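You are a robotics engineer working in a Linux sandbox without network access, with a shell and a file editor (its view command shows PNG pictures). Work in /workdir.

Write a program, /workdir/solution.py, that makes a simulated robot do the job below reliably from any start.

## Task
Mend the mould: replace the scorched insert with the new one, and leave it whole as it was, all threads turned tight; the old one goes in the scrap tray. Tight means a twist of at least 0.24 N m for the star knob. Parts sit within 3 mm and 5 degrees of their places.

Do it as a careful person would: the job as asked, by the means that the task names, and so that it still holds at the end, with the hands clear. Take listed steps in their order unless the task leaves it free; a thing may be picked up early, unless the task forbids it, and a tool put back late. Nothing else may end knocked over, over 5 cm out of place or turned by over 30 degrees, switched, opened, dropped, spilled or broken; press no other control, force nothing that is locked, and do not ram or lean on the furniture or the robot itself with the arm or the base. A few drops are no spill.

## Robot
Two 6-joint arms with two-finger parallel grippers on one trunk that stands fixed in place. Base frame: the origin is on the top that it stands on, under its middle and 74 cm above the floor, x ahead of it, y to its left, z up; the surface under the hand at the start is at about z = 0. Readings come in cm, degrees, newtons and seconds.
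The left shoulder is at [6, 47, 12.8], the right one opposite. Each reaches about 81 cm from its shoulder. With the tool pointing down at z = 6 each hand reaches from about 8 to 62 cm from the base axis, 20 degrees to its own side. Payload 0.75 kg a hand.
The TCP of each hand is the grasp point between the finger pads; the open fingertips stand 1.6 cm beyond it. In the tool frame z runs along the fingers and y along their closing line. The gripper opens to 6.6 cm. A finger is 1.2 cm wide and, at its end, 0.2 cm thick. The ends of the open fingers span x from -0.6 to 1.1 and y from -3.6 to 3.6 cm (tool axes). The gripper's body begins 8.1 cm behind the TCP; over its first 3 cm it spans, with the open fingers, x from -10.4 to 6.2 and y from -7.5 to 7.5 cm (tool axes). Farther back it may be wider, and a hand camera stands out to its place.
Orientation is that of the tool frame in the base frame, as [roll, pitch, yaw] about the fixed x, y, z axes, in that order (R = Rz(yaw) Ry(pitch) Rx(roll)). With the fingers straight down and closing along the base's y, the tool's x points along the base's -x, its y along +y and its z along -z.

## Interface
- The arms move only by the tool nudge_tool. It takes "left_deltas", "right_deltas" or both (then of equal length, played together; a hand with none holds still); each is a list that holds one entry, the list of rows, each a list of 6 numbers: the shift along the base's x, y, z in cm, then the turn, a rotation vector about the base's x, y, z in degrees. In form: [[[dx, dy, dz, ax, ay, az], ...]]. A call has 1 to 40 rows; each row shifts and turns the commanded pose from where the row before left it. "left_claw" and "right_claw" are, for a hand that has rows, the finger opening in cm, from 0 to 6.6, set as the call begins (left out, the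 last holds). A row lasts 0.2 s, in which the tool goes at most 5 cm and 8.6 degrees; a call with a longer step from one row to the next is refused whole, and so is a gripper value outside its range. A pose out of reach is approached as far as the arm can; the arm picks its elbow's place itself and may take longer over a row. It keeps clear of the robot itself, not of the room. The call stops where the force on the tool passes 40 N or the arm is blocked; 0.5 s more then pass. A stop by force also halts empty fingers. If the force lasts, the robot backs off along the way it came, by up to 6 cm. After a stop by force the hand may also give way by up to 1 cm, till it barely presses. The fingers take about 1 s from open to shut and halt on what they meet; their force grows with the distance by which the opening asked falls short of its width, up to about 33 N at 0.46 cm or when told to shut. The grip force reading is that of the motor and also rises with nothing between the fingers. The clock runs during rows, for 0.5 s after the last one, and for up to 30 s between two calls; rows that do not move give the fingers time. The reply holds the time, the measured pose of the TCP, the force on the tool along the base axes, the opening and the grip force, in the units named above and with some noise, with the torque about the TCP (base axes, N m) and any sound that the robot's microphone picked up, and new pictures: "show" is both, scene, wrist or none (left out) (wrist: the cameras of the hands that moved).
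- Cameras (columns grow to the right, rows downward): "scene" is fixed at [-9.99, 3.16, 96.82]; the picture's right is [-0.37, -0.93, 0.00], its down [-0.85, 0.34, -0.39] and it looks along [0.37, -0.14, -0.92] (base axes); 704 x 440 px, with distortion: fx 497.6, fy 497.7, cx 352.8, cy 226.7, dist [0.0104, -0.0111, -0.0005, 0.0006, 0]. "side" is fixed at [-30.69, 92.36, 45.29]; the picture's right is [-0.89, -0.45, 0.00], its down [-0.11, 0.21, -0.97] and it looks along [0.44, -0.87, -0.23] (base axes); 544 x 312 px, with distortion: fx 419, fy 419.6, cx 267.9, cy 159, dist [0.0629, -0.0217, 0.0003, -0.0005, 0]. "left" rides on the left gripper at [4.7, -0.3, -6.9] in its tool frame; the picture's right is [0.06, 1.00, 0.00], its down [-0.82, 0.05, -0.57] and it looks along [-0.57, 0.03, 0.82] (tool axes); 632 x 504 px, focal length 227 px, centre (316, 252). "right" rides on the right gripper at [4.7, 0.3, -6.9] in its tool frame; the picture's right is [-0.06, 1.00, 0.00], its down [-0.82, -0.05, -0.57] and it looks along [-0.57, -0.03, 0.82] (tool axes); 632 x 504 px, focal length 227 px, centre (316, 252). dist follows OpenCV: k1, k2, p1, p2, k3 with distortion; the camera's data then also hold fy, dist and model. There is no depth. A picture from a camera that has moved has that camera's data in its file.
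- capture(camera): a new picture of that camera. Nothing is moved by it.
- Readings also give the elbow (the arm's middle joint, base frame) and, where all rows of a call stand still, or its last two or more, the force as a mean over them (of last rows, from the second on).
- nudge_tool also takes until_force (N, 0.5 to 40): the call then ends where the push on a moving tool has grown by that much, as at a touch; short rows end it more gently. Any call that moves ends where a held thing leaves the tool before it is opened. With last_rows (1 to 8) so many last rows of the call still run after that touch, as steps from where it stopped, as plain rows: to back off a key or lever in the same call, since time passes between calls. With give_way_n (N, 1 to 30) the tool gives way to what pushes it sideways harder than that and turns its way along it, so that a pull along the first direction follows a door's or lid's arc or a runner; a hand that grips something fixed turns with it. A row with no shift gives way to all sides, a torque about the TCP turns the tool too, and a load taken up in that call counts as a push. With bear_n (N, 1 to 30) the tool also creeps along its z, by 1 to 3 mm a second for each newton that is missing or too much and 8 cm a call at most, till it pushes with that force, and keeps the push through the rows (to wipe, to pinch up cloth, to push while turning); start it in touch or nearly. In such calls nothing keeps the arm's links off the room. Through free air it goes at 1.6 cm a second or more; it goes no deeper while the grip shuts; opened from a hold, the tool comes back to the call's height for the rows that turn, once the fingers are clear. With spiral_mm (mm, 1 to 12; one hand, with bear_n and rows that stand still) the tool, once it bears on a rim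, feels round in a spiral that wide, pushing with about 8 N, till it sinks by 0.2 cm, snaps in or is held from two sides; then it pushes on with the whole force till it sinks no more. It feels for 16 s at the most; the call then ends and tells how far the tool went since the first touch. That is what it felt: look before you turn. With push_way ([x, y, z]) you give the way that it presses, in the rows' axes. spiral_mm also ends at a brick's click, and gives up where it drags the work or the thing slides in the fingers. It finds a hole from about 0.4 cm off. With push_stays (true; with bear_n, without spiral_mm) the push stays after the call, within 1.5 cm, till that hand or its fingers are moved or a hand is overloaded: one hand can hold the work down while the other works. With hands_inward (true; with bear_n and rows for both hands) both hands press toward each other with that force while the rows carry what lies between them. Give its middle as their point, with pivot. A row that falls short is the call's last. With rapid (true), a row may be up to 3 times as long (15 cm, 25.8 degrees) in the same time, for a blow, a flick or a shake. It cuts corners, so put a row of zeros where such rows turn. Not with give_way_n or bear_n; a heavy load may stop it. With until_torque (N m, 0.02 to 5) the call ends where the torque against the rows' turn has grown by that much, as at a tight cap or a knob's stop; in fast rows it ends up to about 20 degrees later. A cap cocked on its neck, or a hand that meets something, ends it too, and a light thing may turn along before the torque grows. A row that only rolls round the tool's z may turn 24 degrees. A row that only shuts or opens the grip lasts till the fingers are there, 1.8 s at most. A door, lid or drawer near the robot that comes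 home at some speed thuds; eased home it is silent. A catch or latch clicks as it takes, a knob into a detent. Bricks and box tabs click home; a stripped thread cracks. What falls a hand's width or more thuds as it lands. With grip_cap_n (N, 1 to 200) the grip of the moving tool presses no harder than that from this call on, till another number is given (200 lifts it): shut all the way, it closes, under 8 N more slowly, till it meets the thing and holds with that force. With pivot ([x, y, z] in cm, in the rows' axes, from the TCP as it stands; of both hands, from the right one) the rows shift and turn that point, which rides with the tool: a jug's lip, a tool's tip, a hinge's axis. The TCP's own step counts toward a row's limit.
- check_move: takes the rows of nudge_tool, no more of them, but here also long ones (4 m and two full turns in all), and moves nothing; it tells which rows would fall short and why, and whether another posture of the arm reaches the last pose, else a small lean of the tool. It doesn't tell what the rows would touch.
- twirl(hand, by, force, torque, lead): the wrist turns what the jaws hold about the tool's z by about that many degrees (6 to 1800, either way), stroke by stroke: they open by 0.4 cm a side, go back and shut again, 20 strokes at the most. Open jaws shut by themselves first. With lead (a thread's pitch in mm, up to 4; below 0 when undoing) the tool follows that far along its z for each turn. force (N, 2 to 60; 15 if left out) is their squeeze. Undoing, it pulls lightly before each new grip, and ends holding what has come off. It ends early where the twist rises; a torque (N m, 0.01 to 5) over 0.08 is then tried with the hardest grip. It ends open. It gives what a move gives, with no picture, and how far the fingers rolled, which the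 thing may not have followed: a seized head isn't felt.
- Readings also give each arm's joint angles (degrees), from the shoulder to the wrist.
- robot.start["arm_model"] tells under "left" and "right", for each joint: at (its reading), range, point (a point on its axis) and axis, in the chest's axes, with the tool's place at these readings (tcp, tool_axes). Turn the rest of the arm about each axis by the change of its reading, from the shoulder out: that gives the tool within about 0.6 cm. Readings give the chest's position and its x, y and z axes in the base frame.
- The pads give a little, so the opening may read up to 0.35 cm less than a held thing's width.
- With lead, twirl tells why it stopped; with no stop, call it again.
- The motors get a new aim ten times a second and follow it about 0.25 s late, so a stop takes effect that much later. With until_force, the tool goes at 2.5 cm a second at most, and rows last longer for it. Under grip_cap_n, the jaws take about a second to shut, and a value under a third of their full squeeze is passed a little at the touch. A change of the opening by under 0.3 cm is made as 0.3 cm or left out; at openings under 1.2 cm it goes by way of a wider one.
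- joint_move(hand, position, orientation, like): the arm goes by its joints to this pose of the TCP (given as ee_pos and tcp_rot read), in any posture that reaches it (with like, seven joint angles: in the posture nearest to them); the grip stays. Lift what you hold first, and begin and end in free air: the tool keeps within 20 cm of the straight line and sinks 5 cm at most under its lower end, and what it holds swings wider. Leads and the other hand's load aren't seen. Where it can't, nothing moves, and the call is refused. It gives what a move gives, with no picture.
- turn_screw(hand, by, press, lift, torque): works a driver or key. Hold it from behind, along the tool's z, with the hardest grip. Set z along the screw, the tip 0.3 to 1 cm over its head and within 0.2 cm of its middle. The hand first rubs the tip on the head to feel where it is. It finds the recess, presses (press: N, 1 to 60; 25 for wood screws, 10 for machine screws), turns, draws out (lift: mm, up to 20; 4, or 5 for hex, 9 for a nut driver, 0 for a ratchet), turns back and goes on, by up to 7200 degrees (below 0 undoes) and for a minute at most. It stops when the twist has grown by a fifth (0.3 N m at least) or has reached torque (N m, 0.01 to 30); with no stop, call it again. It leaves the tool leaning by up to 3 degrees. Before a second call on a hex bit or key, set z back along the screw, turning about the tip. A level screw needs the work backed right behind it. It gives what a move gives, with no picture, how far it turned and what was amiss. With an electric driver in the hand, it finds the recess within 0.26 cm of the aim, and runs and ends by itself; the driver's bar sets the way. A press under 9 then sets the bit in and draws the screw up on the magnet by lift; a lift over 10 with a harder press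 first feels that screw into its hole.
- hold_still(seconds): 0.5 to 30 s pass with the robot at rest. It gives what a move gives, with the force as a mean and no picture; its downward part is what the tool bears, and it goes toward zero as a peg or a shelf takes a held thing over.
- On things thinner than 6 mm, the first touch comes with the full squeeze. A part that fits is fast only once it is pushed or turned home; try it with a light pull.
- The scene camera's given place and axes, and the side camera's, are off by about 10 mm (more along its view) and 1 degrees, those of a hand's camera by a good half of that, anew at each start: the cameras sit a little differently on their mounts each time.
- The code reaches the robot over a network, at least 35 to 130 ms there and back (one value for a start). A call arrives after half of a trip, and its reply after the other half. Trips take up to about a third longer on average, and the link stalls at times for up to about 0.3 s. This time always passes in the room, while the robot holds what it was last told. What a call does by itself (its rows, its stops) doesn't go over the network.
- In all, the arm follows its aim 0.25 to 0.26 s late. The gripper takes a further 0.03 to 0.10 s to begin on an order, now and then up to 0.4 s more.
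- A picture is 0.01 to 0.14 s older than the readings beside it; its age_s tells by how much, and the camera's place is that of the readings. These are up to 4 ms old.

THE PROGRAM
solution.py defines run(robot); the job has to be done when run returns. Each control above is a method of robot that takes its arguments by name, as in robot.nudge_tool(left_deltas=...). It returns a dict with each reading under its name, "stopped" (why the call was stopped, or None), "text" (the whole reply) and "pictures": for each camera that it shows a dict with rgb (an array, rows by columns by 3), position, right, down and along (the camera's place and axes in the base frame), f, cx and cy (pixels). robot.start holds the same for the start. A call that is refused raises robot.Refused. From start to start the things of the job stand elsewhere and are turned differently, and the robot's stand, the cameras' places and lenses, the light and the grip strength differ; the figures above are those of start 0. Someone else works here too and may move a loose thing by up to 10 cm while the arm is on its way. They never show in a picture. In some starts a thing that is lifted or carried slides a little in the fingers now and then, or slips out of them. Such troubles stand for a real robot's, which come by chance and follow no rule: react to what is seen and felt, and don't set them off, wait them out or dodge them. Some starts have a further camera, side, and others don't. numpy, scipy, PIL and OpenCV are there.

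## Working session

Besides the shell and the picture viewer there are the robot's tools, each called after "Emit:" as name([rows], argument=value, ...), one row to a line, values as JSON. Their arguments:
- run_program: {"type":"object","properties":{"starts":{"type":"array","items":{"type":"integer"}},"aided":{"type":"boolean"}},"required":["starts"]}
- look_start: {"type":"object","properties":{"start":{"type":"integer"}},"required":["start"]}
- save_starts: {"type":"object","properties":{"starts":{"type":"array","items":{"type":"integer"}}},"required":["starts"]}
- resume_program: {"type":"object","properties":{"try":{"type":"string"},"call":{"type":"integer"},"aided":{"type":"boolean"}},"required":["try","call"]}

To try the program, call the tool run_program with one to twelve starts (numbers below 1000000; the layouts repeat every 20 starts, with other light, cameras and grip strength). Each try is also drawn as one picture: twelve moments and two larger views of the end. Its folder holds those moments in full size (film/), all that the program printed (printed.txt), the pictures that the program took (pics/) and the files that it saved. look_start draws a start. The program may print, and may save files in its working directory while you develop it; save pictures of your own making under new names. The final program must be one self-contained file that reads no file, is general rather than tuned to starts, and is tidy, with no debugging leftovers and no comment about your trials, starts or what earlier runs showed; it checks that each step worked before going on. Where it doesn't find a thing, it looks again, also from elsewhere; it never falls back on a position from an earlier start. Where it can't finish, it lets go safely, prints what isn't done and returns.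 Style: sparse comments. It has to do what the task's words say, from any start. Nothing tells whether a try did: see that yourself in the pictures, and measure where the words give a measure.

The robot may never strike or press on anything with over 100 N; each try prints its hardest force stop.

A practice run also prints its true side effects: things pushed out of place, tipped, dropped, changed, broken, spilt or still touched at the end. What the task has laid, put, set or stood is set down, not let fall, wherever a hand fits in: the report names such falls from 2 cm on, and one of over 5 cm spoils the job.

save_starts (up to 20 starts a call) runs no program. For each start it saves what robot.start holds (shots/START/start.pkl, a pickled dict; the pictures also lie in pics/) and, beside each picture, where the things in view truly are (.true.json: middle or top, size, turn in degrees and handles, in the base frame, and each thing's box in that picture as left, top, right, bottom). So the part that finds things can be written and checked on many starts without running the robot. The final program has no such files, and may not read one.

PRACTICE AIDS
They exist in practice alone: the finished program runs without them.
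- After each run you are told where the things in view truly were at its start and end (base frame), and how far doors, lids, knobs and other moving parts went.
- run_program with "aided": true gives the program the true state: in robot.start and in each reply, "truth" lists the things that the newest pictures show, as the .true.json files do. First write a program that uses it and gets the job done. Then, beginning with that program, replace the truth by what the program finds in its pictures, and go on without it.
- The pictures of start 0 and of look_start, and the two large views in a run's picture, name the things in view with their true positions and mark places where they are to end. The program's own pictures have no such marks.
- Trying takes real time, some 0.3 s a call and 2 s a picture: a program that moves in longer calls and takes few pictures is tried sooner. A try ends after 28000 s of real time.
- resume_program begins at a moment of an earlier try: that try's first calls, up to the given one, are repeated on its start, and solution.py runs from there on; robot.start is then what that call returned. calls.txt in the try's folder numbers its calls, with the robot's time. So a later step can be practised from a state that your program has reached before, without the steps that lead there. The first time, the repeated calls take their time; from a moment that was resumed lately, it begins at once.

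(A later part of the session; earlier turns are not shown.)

```bash
cd /workdir; ls runs/002_start0/pics | tail -12; cat > dev/mont.py <<'EOF'
import sys
from PIL import Image, ImageDraw
def mont(files,out,cols=3,scale=1.0,crop=None):
    ims=[Image.open(f).convert('RGB') for f in files]
    if crop: ims=[i.crop(crop) for i in ims]
    ims=[i.resize((int(i.width*scale),int(i.height*scale)),Image.BICUBIC) for i in ims]
    w=max(i.width for i in ims);h=max(i.height for i in ims)
    W=Image.new('RGB',(w*cols,h*((len(ims)+cols-1)//cols)))
    for k,i in enumerate(ims):
        ImageDraw.Draw(i).text((4,4),files[k].split('/')[-1],fill=(0,255,0))
        W.paste(i,(w*(k%cols),h*(k//cols)))
    W.save(out)
if __name__=='__main__':
    a=sys.argv[1:]
    cols=int(a[0]);sc=float(a[1]);crop=None
    if ',' in a[2]: crop=tuple(map(int,a[2].split(','))); a=a[1:]
    mont(a[2:],'/workdir/m1.png',cols,sc,crop)
EOF
cd runs/002_start0/pics; python3 ../../../dev/mont.py 3 1 002_right.png 003_right.png 005_right.png 007_right.png 008_right.png 010_right.png 011_right.png 012_right.png 040_right.png
```

```text
012_right.json
012_right.png
014_right.json
014_right.png
015_right.json
015_right.png
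048_right.json
048_right.png
049_right.json
049_right.png
051_scene.json
051_scene.pngTraceback (most recent call last):
  File "/workdir/runs/002_start0/pics/../../../dev/mont.py", line 17, in <module>
    mont(a[2:],'/workdir/m1.png',cols,sc,crop)
    ~~~~^^^^^^^^^^^^^^^^^^^^^^^^^^^^^^^^^^^^^^
  File "/workdir/runs/002_start0/pics/../../../dev/mont.py", line 4, in mont
    ims=[Image.open(f).convert('RGB') for f in files]
         ~~~~~~~~~~^^^
    fp = builtins.open(filename, "rb")
FileNotFoundError: [Errno 2] No such file or directory: '040_right.png'
```

View /workdir/m1.png

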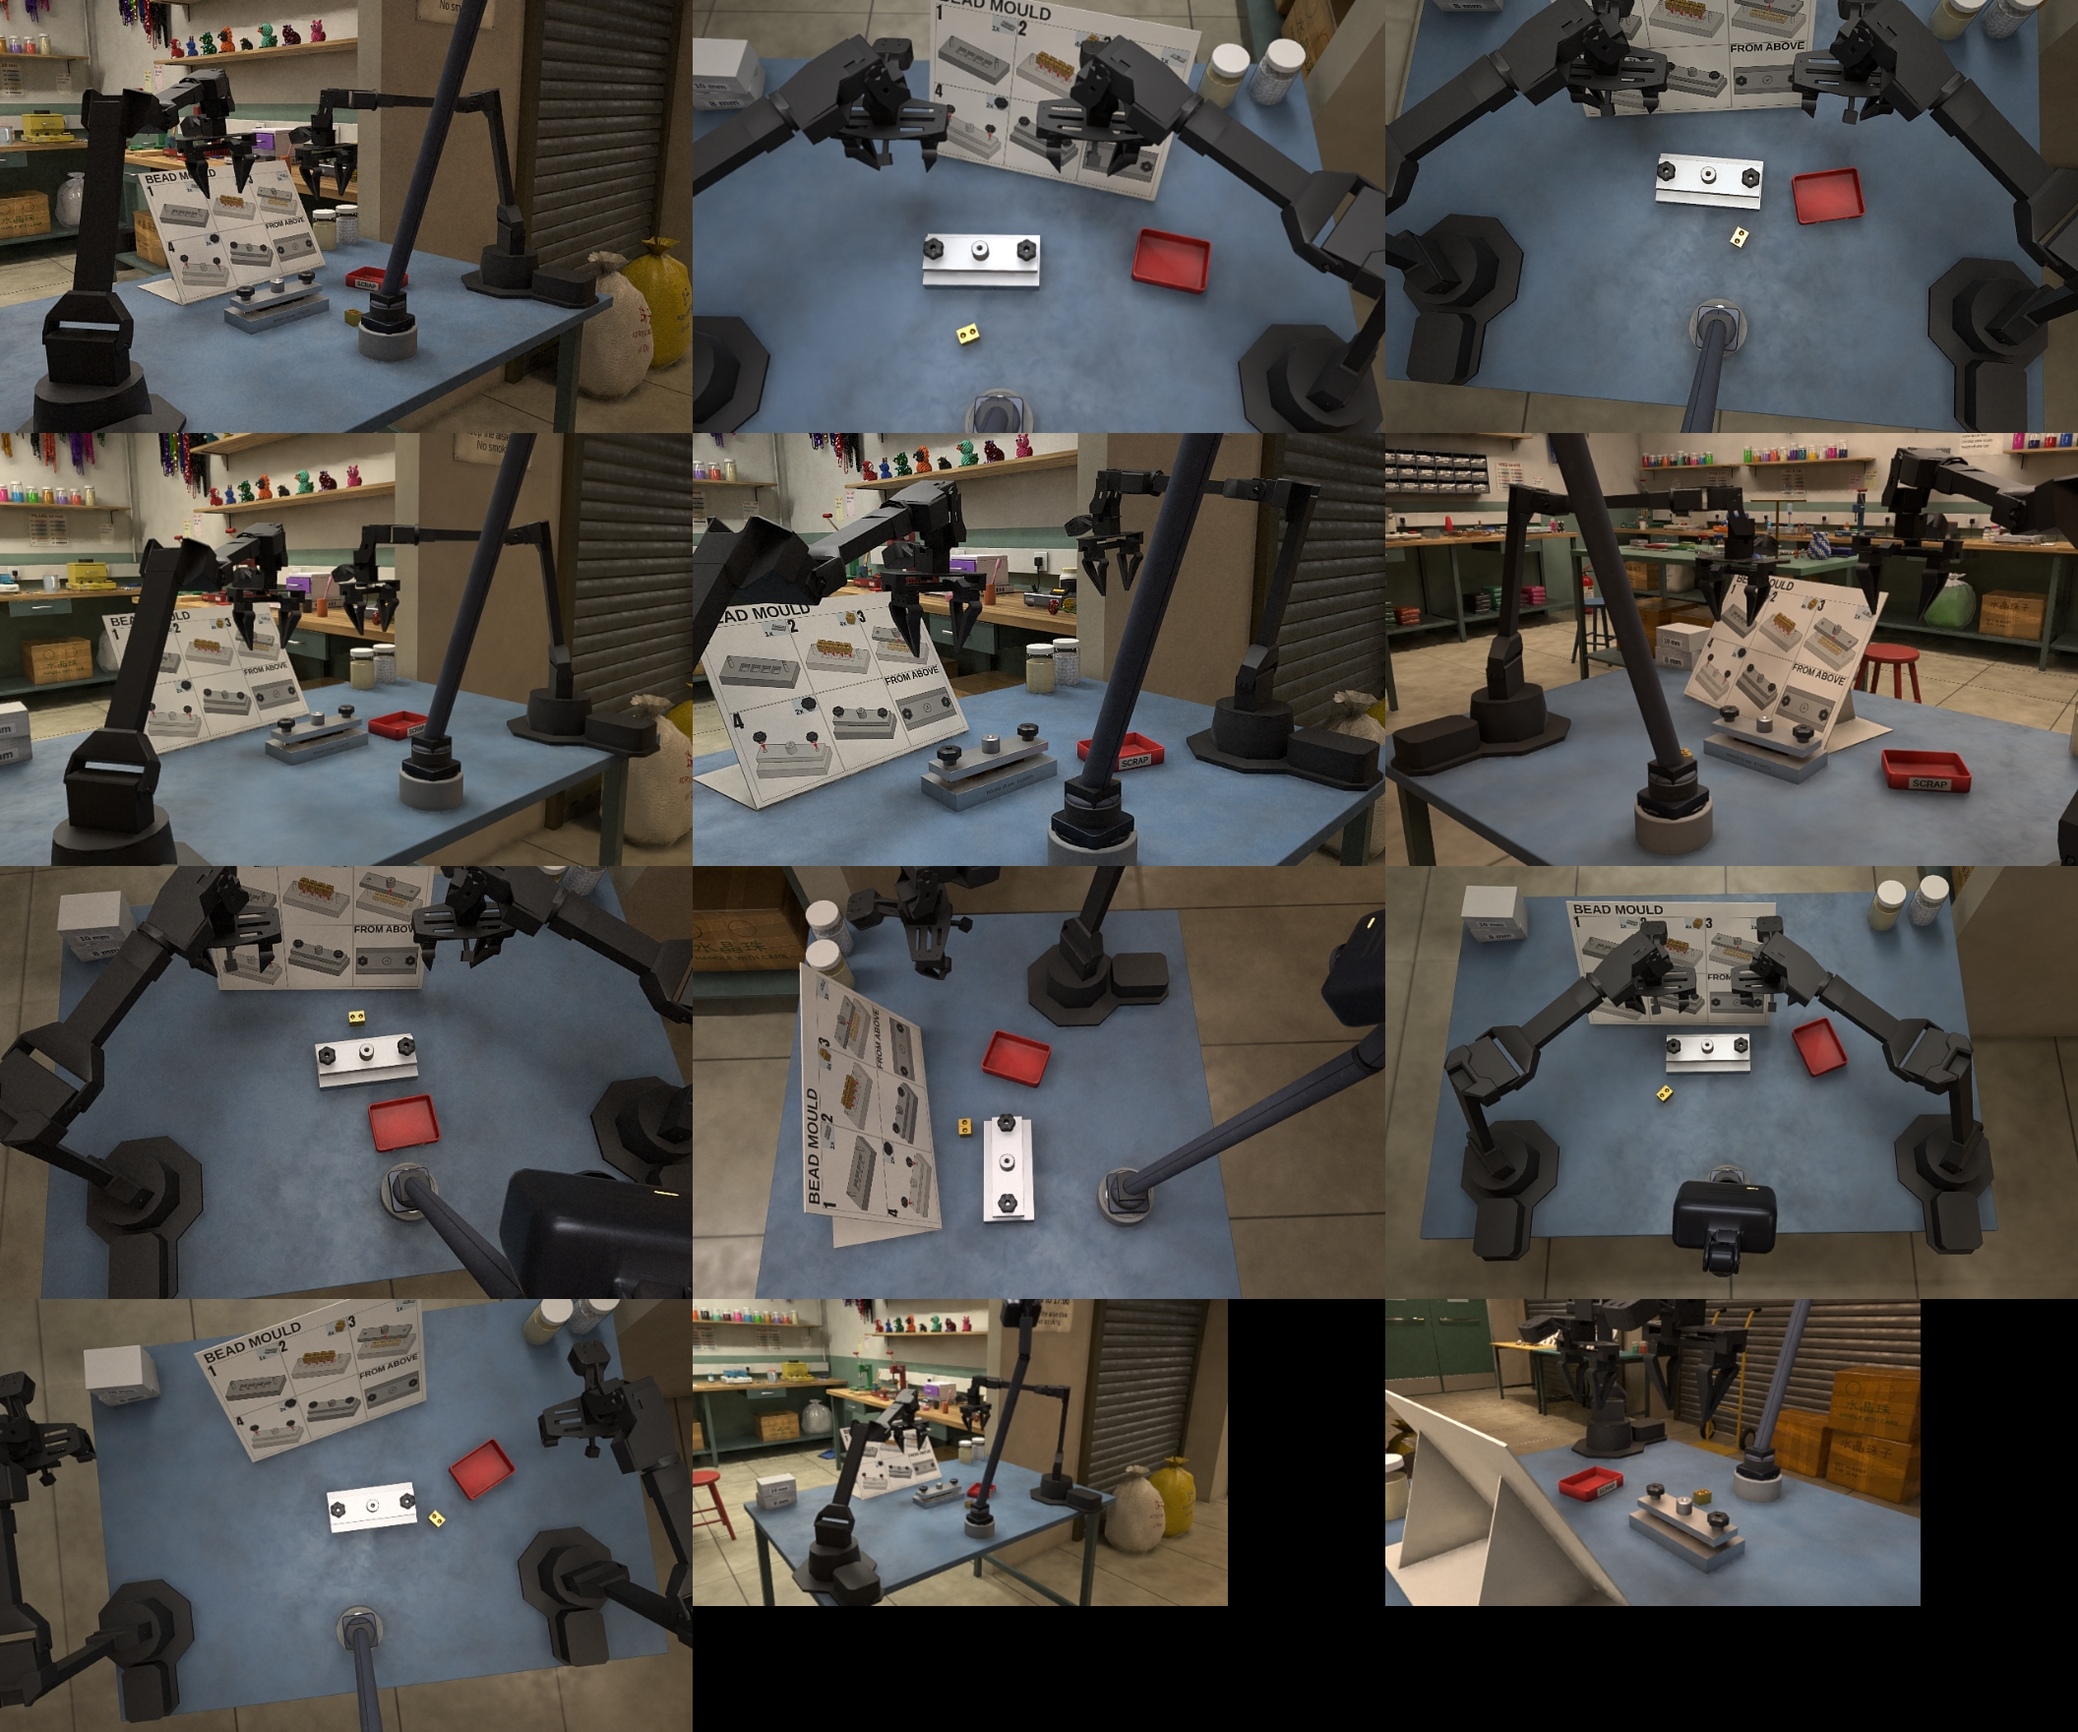

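```bash
cd /workdir/runs/002_start0/pics; rm /workdir/m1.png; python3 ../../../dev/mont.py 3 1 003_right.png 005_right.png 007_right.png 010_right.png 012_right.png 014_right.png 015_right.png 048_right.png 049_right.png
```

```text
(no output)
```

View /workdir/m1.png

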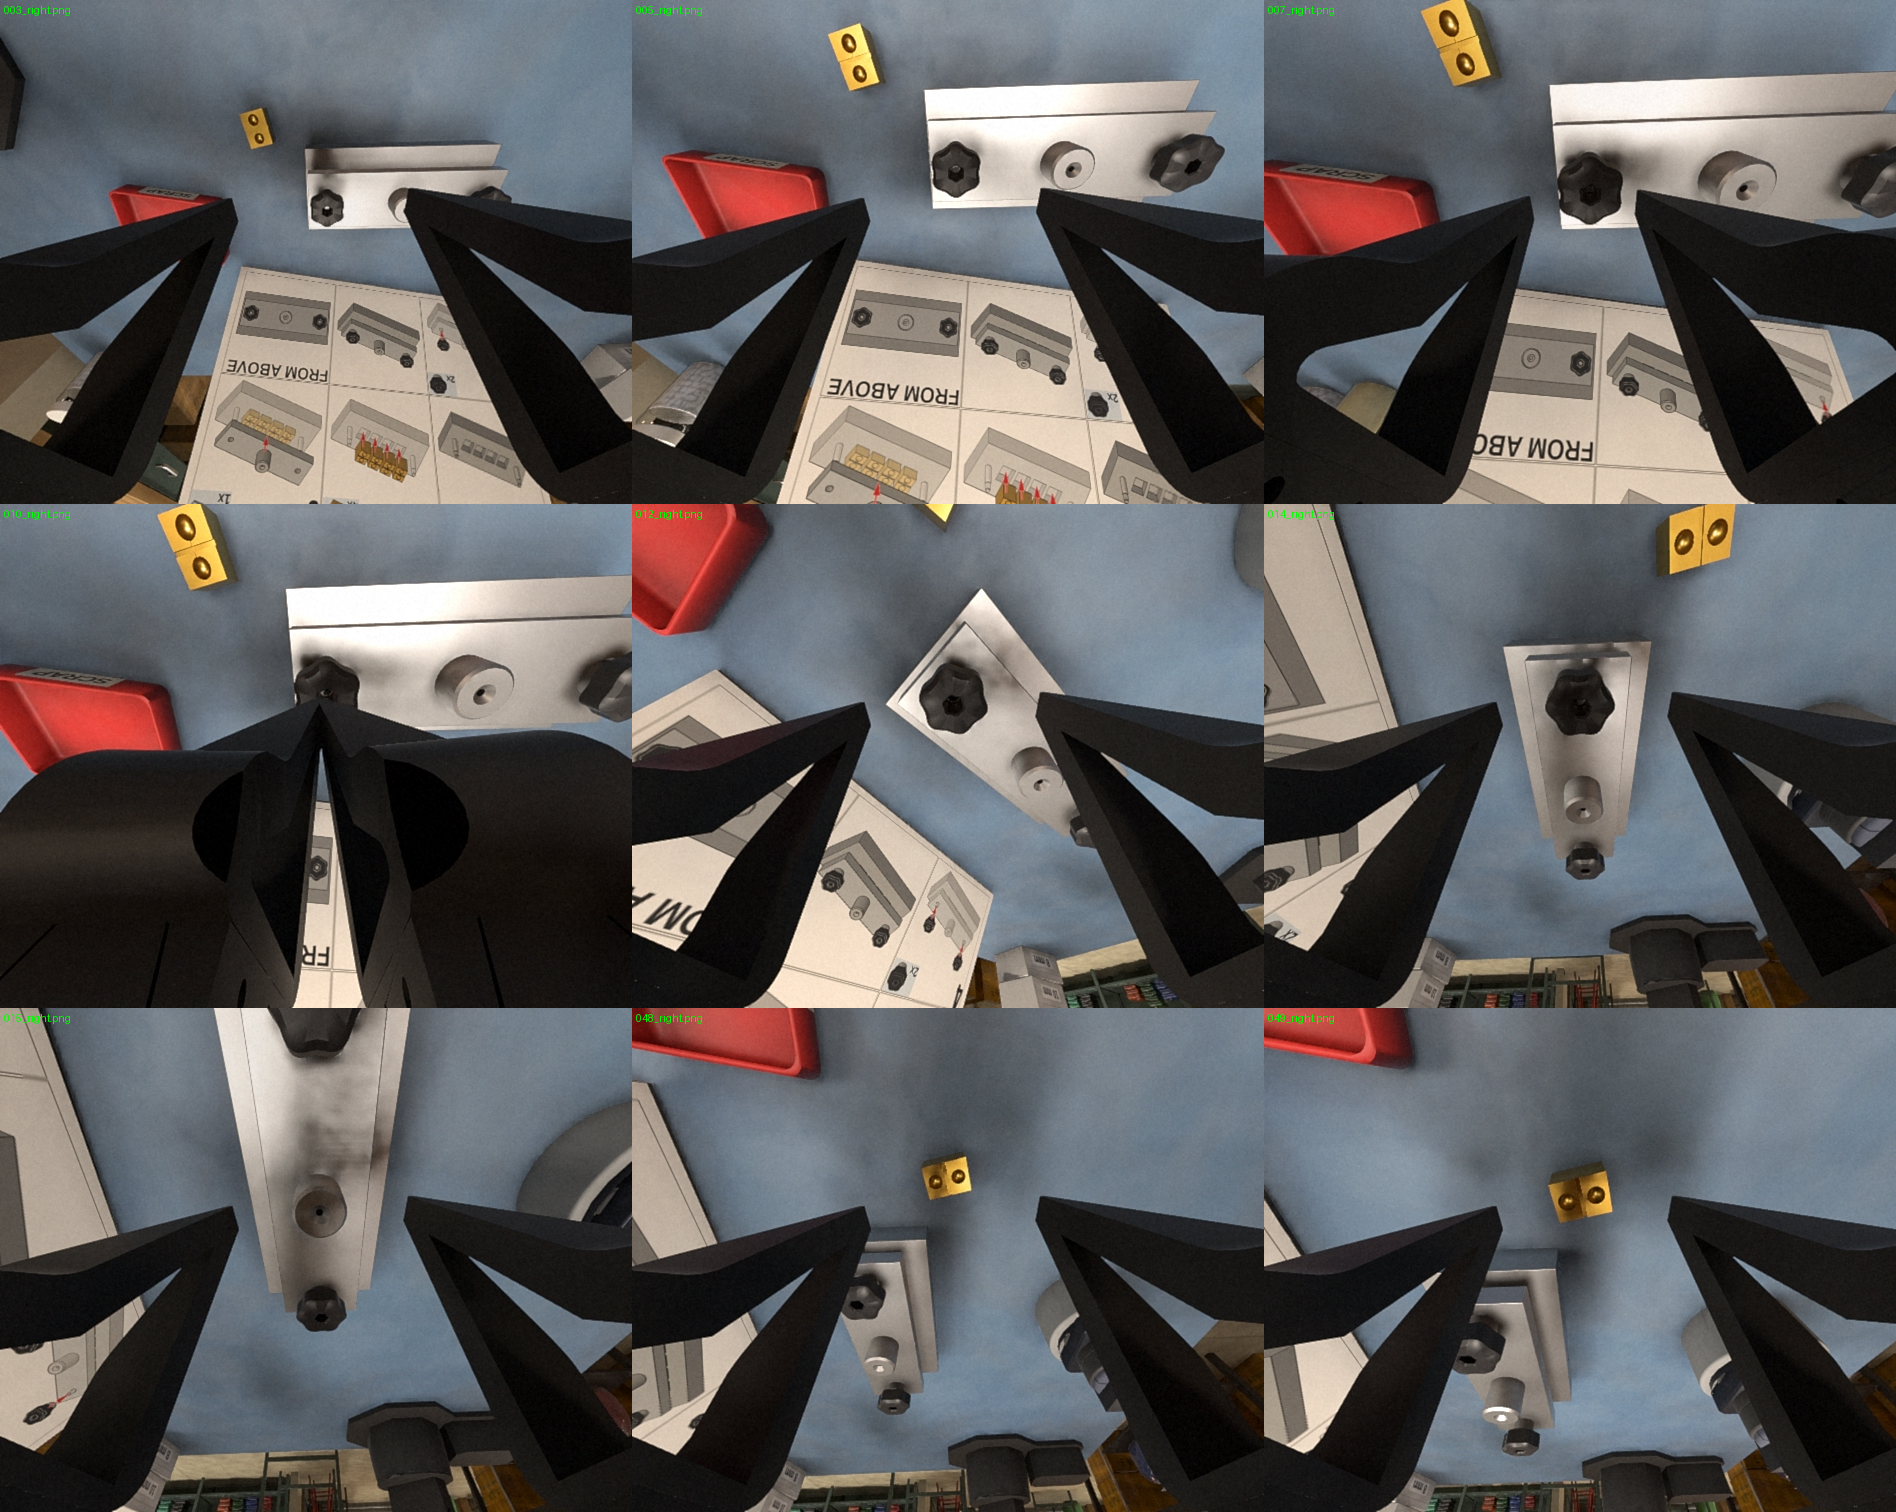

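```bash
cd /workdir/runs/002_start0/pics; python3 ../../../dev/mont.py 2 3.5 210,120,440,260 006_right.png 007_right.png 008_right.png 014_right.png 015_right.png 049_right.png
cd /workdir; cat > dev/kin.py <<'EOF'
import numpy as np
from scipy.spatial.transform import Rotation as Rot
J=[0,1,3,4,5,6]
class Kin:
    def __init__(s,m,chest):
        s.at=np.array(m['at'])[J]; s.pt=np.array(m['point'])[J]+chest; ax=np.array(m['axis'])[J]; s.ax=ax/np.linalg.norm(ax,axis=1)[:,None]
        s.tcp=np.array(m['tcp'])+chest; s.R=Rot.from_matrix(np.array(m['tool_axes']).T).as_matrix()
    def fk(s,q):
        R=np.eye(3);t=np.zeros(3);A=[];P=[]
        for i in range(6):
            A.append(R@s.ax[i]);P.append(R@s.pt[i]+t)
            Ri=Rot.from_rotvec(s.ax[i]*(q[i]-s.at[i]),degrees=True).as_matrix()
            t=t+R@(s.pt[i]-Ri@s.pt[i]);R=R@Ri
        p=R@s.tcp+t
        Jm=np.array([np.r_[np.cross(a,p-b)*np.pi/180,a] for a,b in zip(A,P)]).T
        return p,R@s.R,Jm
    def ik(s,p,R,q):
        q=np.array(q,float)
        for _ in range(30):
            a,B,Jm=s.fk(q)
            e=np.r_[p-a,Rot.from_matrix(R@B.T).as_rotvec(degrees=True)]
            d=np.linalg.solve(Jm,e); q+=d*min(1,15/(abs(d).max()+1e-9))
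            if abs(d).max()<1e-4:break
        return q
EOF
cat > dev/a1.py <<'EOF'
import pickle,re,sys
from kin import *
L=pickle.load(open('/workdir/runs/002_start0/log.pkl','rb'))
s=pickle.load(open('/workdir/shots/0/start.pkl','rb'))
K=Kin(s['arm_model']['right'],np.array([0,0,12.8]))
lines=[l for l in open('/workdir/runs/002_start0/printed.txt') if l.startswith('right [')]
yaws=[0]*8+[45]+[90]*100
np.set_printoptions(precision=2,suppress=True,linewidth=200)
for l,r,y in zip(lines,L[1:],yaws):
    p=np.array(list(map(float,re.search(r'\[(.*?)\]',l).group(1).split())))
    R=(Rot.from_euler('z',y,degrees=True)*Rot.from_euler('xyz',[180,0,180],degrees=True)).as_matrix()
    q=np.array(r['right_joint angles'])[J]
    c=r['pictures'].get('right')
    Rm=Rot.from_euler('xyz',r['right_tcp_rot'],degrees=True).as_matrix()
    qm=K.ik(np.array(r['right_ee_pos']),Rm,q)
    qc=K.ik(p,R,q)
    print(p,qc,'q-qc',qm-qc, 'fkerr',K.fk(q)[0]-r['right_ee_pos'], (Rm.T@(c['position']-r['right_ee_pos'])) if c else '')
EOF
cd dev; python3 a1.py
```

```text
[ 21. -20.  22.] [ 60.93  -9.48 102.16   0.03  87.35  60.88] q-qc [ 0.51 -0.59 -0.14 -0.61  0.39  0.33] fkerr [ 0.02 -0.03  0.03] [ 4.7   0.31 -6.86]
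[16.  -8.4 20. ] [75.46  7.72 85.64  0.04 86.65 75.42] q-qc [ 0.22 -0.22  0.45 -0.71  0.11  0.27] fkerr [0.01 0.02 0.05] [ 4.72  0.32 -6.86]
[21.  -8.4 15. ] [68.75 11.91 89.55  0.04 78.57 68.7 ] q-qc [ 0.7  -0.41 -0.2  -0.74  0.55  0.94] fkerr [-0.02  0.04  0.02] [ 4.72  0.32 -6.86]
[21.  -8.4 11. ] [68.75 13.87 94.65  0.04 71.5  68.69] q-qc [ 0.49 -0.31 -0.33 -0.73  0.49  0.81] fkerr [ 0.03 -0.01 -0.02] [ 4.73  0.31 -6.85]
[21.  -8.4 11. ] [68.75 13.87 94.65  0.04 71.5  68.69] q-qc [ 0.45 -0.23 -0.02 -0.67  0.23  0.76] fkerr [ 0.   -0.06 -0.01] [ 4.72  0.3  -6.86]
[21.  -8.4 11. ] [68.75 13.87 94.65  0.04 71.5  68.69] q-qc [ 0.46 -0.19 -0.02 -0.7   0.28  0.78] fkerr [ 0.   -0.04  0.02] [ 4.72  0.3  -6.86]
[21.  -8.4 11. ] [68.75 13.87 94.65  0.04 71.5  68.69] q-qc [ 0.45 -0.21  0.   -0.7   0.27  0.77] fkerr [ 0.   -0.03  0.02] [ 4.71  0.31 -6.85]
[21.  -8.4 11. ] [68.75 13.87 94.65  0.04 71.5  68.69] q-qc [ 0.44 -0.2   0.01 -0.7   0.26  0.76] fkerr [0.01 0.01 0.01] [ 4.71  0.32 -6.86]
[21.  -8.4 11. ] [68.76 13.88 94.63  0.02 71.53 23.71] q-qc [ 0.26 -0.19  0.48 -0.18 -0.43  0.32] fkerr [ 0.01 -0.03  0.  ] [ 4.69  0.28 -6.89]
[21.  -8.4 11. ] [ 68.77  13.89  94.63  -0.02  71.54 -21.27] q-qc [-0.16 -0.18  0.46  0.35 -0.04 -0.17] fkerr [ 0.01 -0.02  0.  ] [ 4.67  0.3  -6.87]
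[21. -1. 11.] [ 71.94  27.1   74.09  -0.02  78.85 -18.1 ] q-qc [-0.29 -0.2   0.73  0.32 -0.21 -0.45] fkerr [-0.04  0.    0.01] [ 4.66  0.31 -6.86]
[21.1 -1.  11. ] [ 71.83  27.17  73.99  -0.02  78.9  -18.21] q-qc [-0.17 -0.2   0.76  0.32 -0.24 -0.33] fkerr [-0.03  0.01 -0.  ] 
[21.2 -1.  11. ] [ 71.72  27.23  73.88  -0.02  78.94 -18.32] q-qc [-0.05 -0.24  0.71  0.29 -0.06 -0.2 ] fkerr [-0.02  0.04  0.04] 
[21.3 -1.  11. ] [ 71.61  27.3   73.77  -0.02  78.98 -18.44] q-qc [ 0.05 -0.28  0.77  0.29 -0.08 -0.11] fkerr [0.04 0.01 0.04] 
[21.4 -1.  11. ] [ 71.5   27.36  73.67  -0.02  79.02 -18.55] q-qc [ 0.02 -0.28  0.71  0.29 -0.02 -0.03] fkerr [ 0.   -0.01 -0.02] 
[21.5 -1.  11. ] [ 71.38  27.43  73.56  -0.02  79.06 -18.66] q-qc [ 0.13 -0.3   0.73  0.29 -0.02  0.08] fkerr [-0.01 -0.03 -0.03] 
[21.6 -1.  11. ] [ 71.27  27.5   73.45  -0.02  79.11 -18.77] q-qc [ 0.12 -0.39  0.89  0.32 -0.19  0.05] fkerr [-0.01 -0.01  0.03] 
[21.5 -1.  11. ] [ 71.38  27.43  73.56  -0.02  79.06 -18.66] q-qc [-0.   -0.3   0.73  0.32 -0.11 -0.07] fkerr [-0.02 -0.02  0.02] 
[21.4 -1.  11. ] [ 71.5   27.36  73.67  -0.02  79.02 -18.55] q-qc [-0.1  -0.22  0.6   0.32 -0.06 -0.16] fkerr [0.   0.02 0.07] 
[21.3 -1.  11. ] [ 71.61  27.3   73.77  -0.02  78.98 -18.44] q-qc [-0.09 -0.15  0.44  0.32  0.03 -0.25] fkerr [ 0.02  0.   -0.04] 
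[21.2 -1.  11. ] [ 71.72  27.23  73.88  -0.02  78.94 -18.32] q-qc [-0.11 -0.01  0.32  0.29  0.11 -0.27] fkerr [0.   0.02 0.01] 
[21.1 -1.  11. ] [ 71.83  27.17  73.99  -0.02  78.9  -18.21] q-qc [-0.22  0.03  0.28  0.29  0.1  -0.37] fkerr [0.01 0.03 0.03] 
[21. -1. 11.] [ 71.94  27.1   74.09  -0.02  78.85 -18.1 ] q-qc [-0.25  0.04  0.21  0.29  0.16 -0.41] fkerr [-0.01  0.01 -0.05] 
[20.9 -1.  11. ] [ 72.06  27.04  74.2   -0.02  78.81 -17.99] q-qc [-0.21  0.14  0.11  0.29  0.17 -0.37] fkerr [ 0.03 -0.01 -0.02] 
[20.8 -1.  11. ] [ 72.17  26.98  74.3   -0.02  78.77 -17.87] q-qc [-0.21  0.25  0.02  0.26  0.24 -0.36] fkerr [0.04 0.   0.03] 
[20.8 -1.1 11. ] [ 72.13  26.78  74.62  -0.02  78.65 -17.91] q-qc [-0.18  0.42  0.09  0.29  0.21 -0.34] fkerr [ 0.03 -0.02  0.01] 
[20.8 -1.2 11. ] [ 72.1   26.59  74.94  -0.02  78.52 -17.95] q-qc [-0.17  0.63  0.13  0.33  0.19 -0.33] fkerr [-0.07 -0.02 -0.  ] 
[20.8 -1.3 11. ] [ 72.06  26.39  75.26  -0.02  78.4  -17.98] q-qc [-0.11  0.85 -0.21  0.3   0.41 -0.27] fkerr [-0.04  0.03  0.01] 
[20.8 -1.4 11. ] [ 72.02  26.2   75.58  -0.02  78.28 -18.02] q-qc [-0.07  1.   -0.07  0.33  0.33 -0.23] fkerr [-0.03  0.02  0.  ] 
[20.8 -1.5 11. ] [ 71.99  26.    75.89  -0.02  78.15 -18.06] q-qc [-0.01  1.19 -0.3   0.3   0.46 -0.17] fkerr [-0.03  0.   -0.06] 
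[20.8 -1.6 11. ] [ 71.95  25.81  76.21  -0.02  78.03 -18.09] q-qc [-0.04  1.38 -0.18  0.3   0.48 -0.19] fkerr [-0.01 -0.04 -0.02] 
[20.8 -1.6 11.2] [ 71.95  25.73  75.95  -0.02  78.37 -18.09] q-qc [-0.04  1.44  0.09  0.3   0.15 -0.19] fkerr [-0.01 -0.03 -0.03] 
[20.8 -1.6 11.4] [ 71.95  25.64  75.7   -0.02  78.71 -18.09] q-qc [-0.1   1.43  0.51  0.49 -0.21 -0.29] fkerr [-0.01  0.01 -0.01] 
[20.8 -1.6 11.6] [ 71.95  25.56  75.44  -0.02  79.05 -18.09] q-qc [-0.09  1.48  0.77  0.46 -0.41 -0.27] fkerr [-0.02 -0.01  0.04] 
[20.8 -1.6 11.8] [ 71.95  25.49  75.18  -0.02  79.39 -18.09] q-qc [-0.1   1.54  0.92  0.43 -0.54 -0.17] fkerr [-0.04 -0.    0.02] 
[20.8 -1.6 12. ] [ 71.95  25.41  74.91  -0.02  79.73 -18.09] q-qc [-0.09  1.56  1.05  0.46 -0.46 -0.17] fkerr [-0.02  0.02  0.04] 
[20.8 -1.6 12.2] [ 71.95  25.34  74.64  -0.02  80.07 -18.09] q-qc [-0.1   1.61  0.76  0.49 -0.32 -0.17] fkerr [-0.05 -0.01 -0.01] 
[ 14.7 -15.   12. ] [ 74.8   -1.33 112.77  -0.02  68.62 -15.24] q-qc [-0.34  0.88 -0.14  0.46  0.32 -0.7 ] fkerr [-0.01 -0.02 -0.01] [ 4.71  0.29 -6.83]
[ 14.7 -15.    7. ] [ 74.8    2.94 118.14  -0.02  58.97 -15.24] q-qc [-0.31 -1.11  0.38  0.44  0.11 -0.64] fkerr [ 0.03 -0.    0.03] [ 4.7   0.27 -6.86]
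```

View /workdir/m1.png

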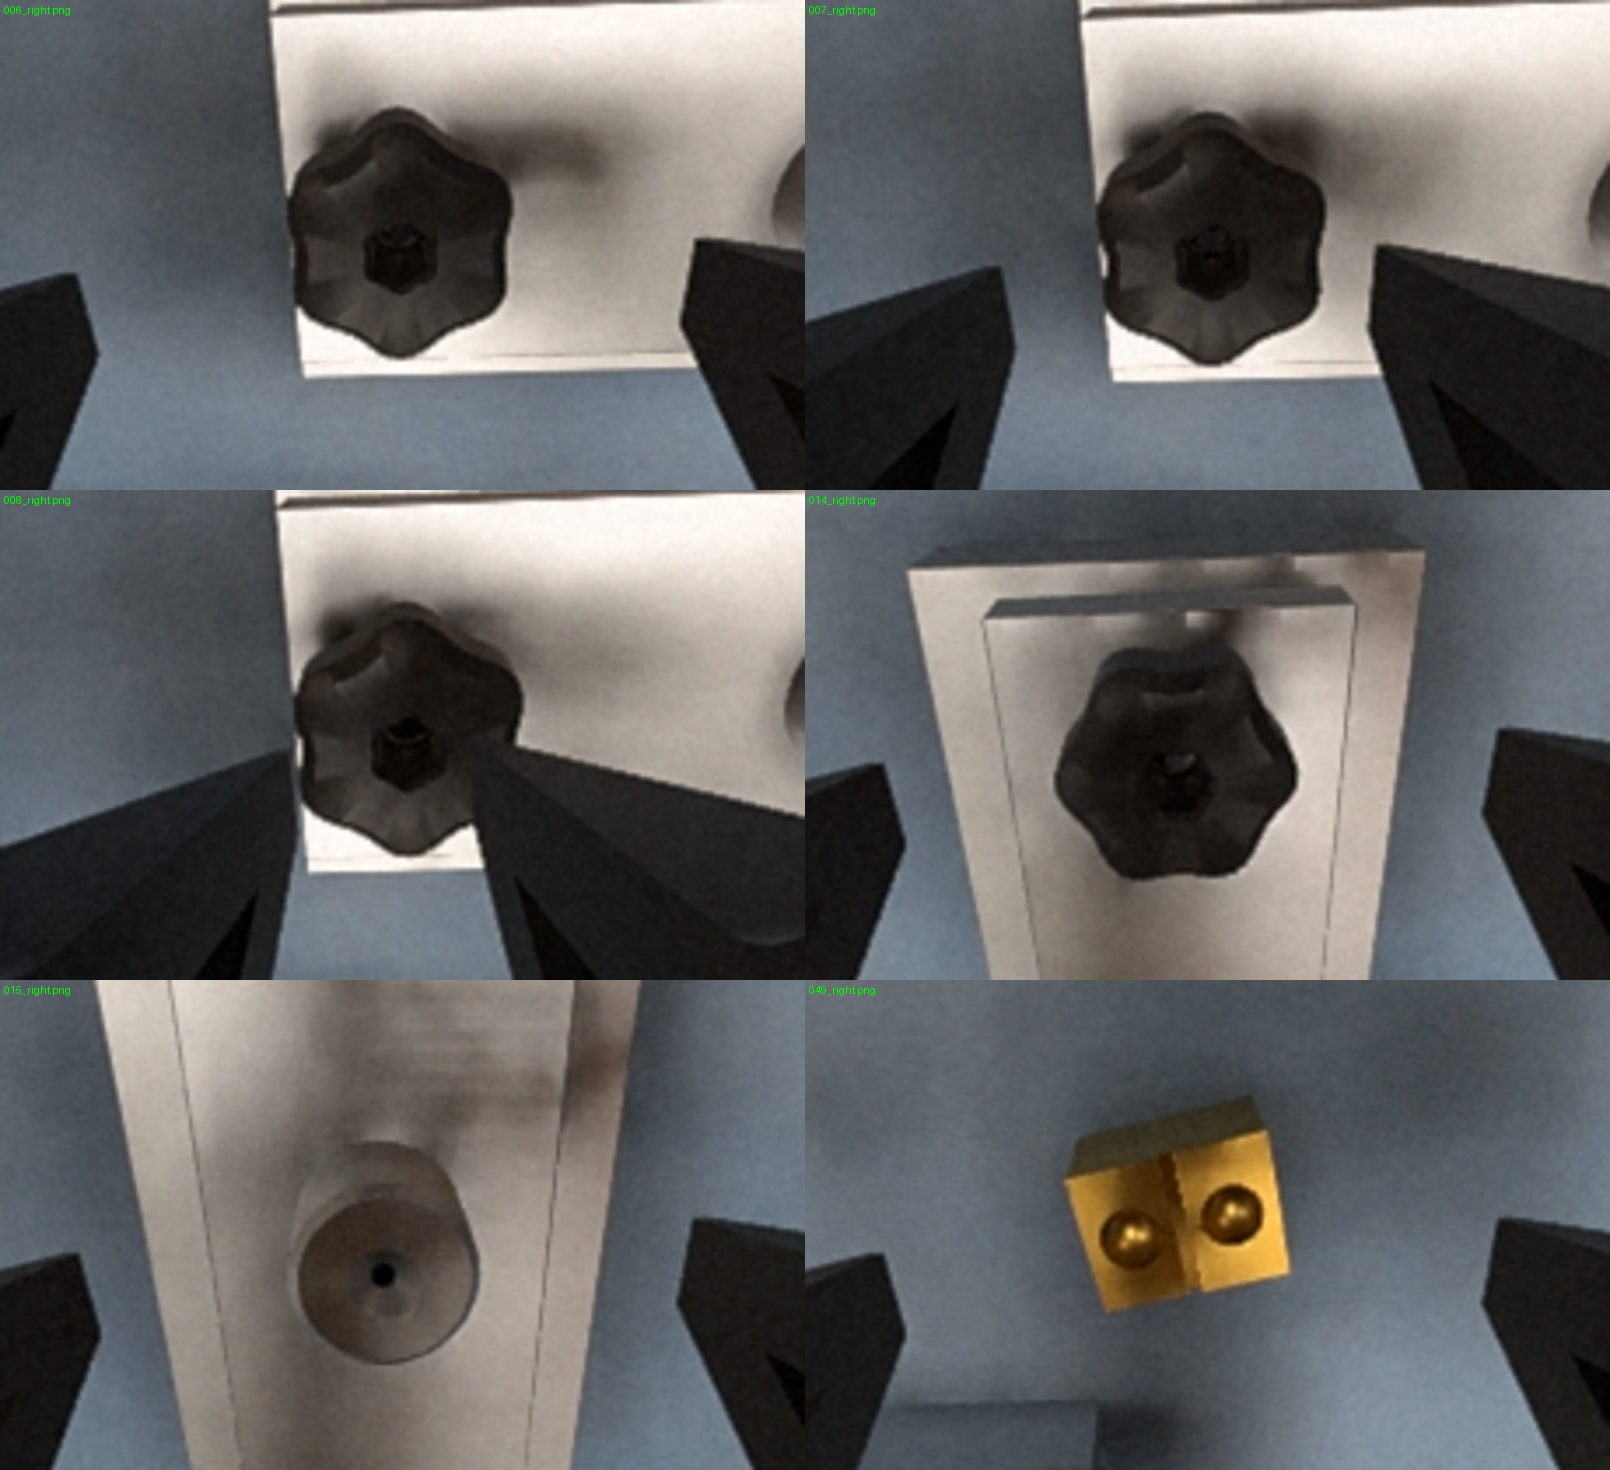

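```bash
cd /workdir; cat > dev/a2.py <<'EOF'
import pickle,numpy as np,cv2
from scipy.spatial.transform import Rotation as Rot
from PIL import Image
np.set_printoptions(precision=3,suppress=True,linewidth=200)
ims=[]
for i in range(20):
    s=pickle.load(open(f'/workdir/shots/{i}/start.pkl','rb'))
    for h in ('left','right'):
        c=s['pictures'][h];R=Rot.from_euler('xyz',s[h+'_tcp_rot'],degrees=True).as_matrix()
        if i<4: print(i,h,R.T@(c['position']-s[h+'_ee_pos']),R.T@c['right'],R.T@c['down'],R.T@c['along'],c['f'],c['cx'],c['cy'],c['rgb'].shape,s[h+'_gripper_width'])
        im=c['rgb'][160:290,190:450].copy()
        for x in (0.6,-0.6):
            for y in (3.3,-3.3):
                P=R@np.array([x,y,1.6])+s[h+'_ee_pos']-c['position']
                u=c['cx']+c['f']*(P@c['right'])/(P@c['along']);v=c['cy']+c['f']*(P@c['down'])/(P@c['along'])
                cv2.circle(im,(int(u-190),int(v-160)),2,(255,0,0),-1)
        ims.append(im)
Image.fromarray(np.vstack([np.hstack(ims[k*6:k*6+6]) for k in range(6)])).save('/workdir/m1.png')
EOF
python3 dev/a2.py
```

```text
0 left [ 4.728 -0.308 -6.901] [ 0.059  0.998 -0.001] [-0.816  0.048 -0.576] [-0.575  0.034  0.818] 227.1 316.0 252.0 (504, 632, 3) 6.6
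0 right [ 4.702  0.294 -6.872] [-0.061  0.998 -0.   ] [-0.817 -0.05  -0.575] [-0.574 -0.035  0.818] 227.1 316.0 252.0 (504, 632, 3) 6.6
1 left [ 4.75  -0.228 -6.859] [0.059 0.998 0.001] [-0.816  0.049 -0.576] [-0.575  0.033  0.818] 227.1 316.0 252.0 (504, 632, 3) 6.61
1 right [ 4.66   0.274 -6.851] [-0.06   0.998  0.001] [-0.817 -0.049 -0.575] [-0.574 -0.036  0.818] 227.1 316.0 252.0 (504, 632, 3) 6.61
2 left [ 4.638 -0.296 -6.901] [ 0.061  0.998 -0.   ] [-0.816  0.05  -0.576] [-0.575  0.035  0.818] 227.1 316.0 252.0 (504, 632, 3) 6.59
2 right [ 4.727  0.267 -6.82 ] [-0.06   0.998 -0.001] [-0.816 -0.049 -0.575] [-0.574 -0.034  0.818] 227.1 316.0 252.0 (504, 632, 3) 6.59
3 left [ 4.816 -0.24  -6.907] [ 0.06   0.998 -0.   ] [-0.816  0.049 -0.576] [-0.575  0.035  0.818] 227.1 316.0 252.0 (504, 632, 3) 6.6
3 right [ 4.677  0.296 -6.851] [-0.06   0.998 -0.002] [-0.816 -0.05  -0.576] [-0.575 -0.033  0.818] 227.1 316.0 252.0 (504, 632, 3) 6.6
```

View /workdir/m1.png

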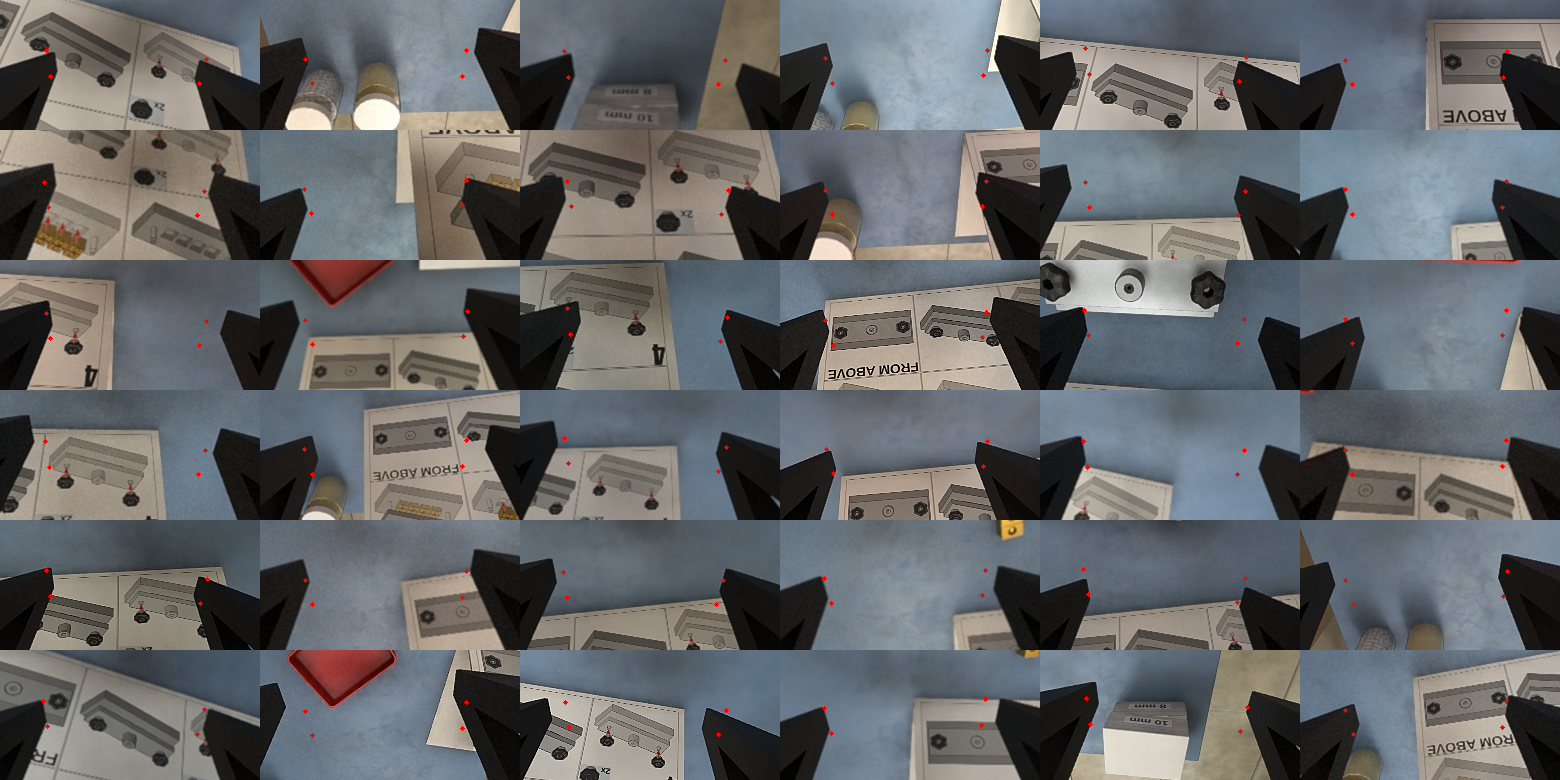

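```bash
cd /workdir; python3 -c "
from PIL import Image
import numpy as np
ims=[]
for f in ['runs/002_start0/pics/005_right.png','runs/002_start0/pics/007_right.png','runs/002_start0/pics/008_right.png','shots/7/pics/000_right.png']:
    a=np.array(Image.open(f))[160:].astype(float)/255
    ims.append(np.array(Image.fromarray((a**0.5*255).astype('uint8')).resize((948,516),Image.BICUBIC)))
Image.fromarray(np.vstack([np.hstack(ims[:2]),np.hstack(ims[2:])])).save('m1.png')"
```

```text
(no output)
```

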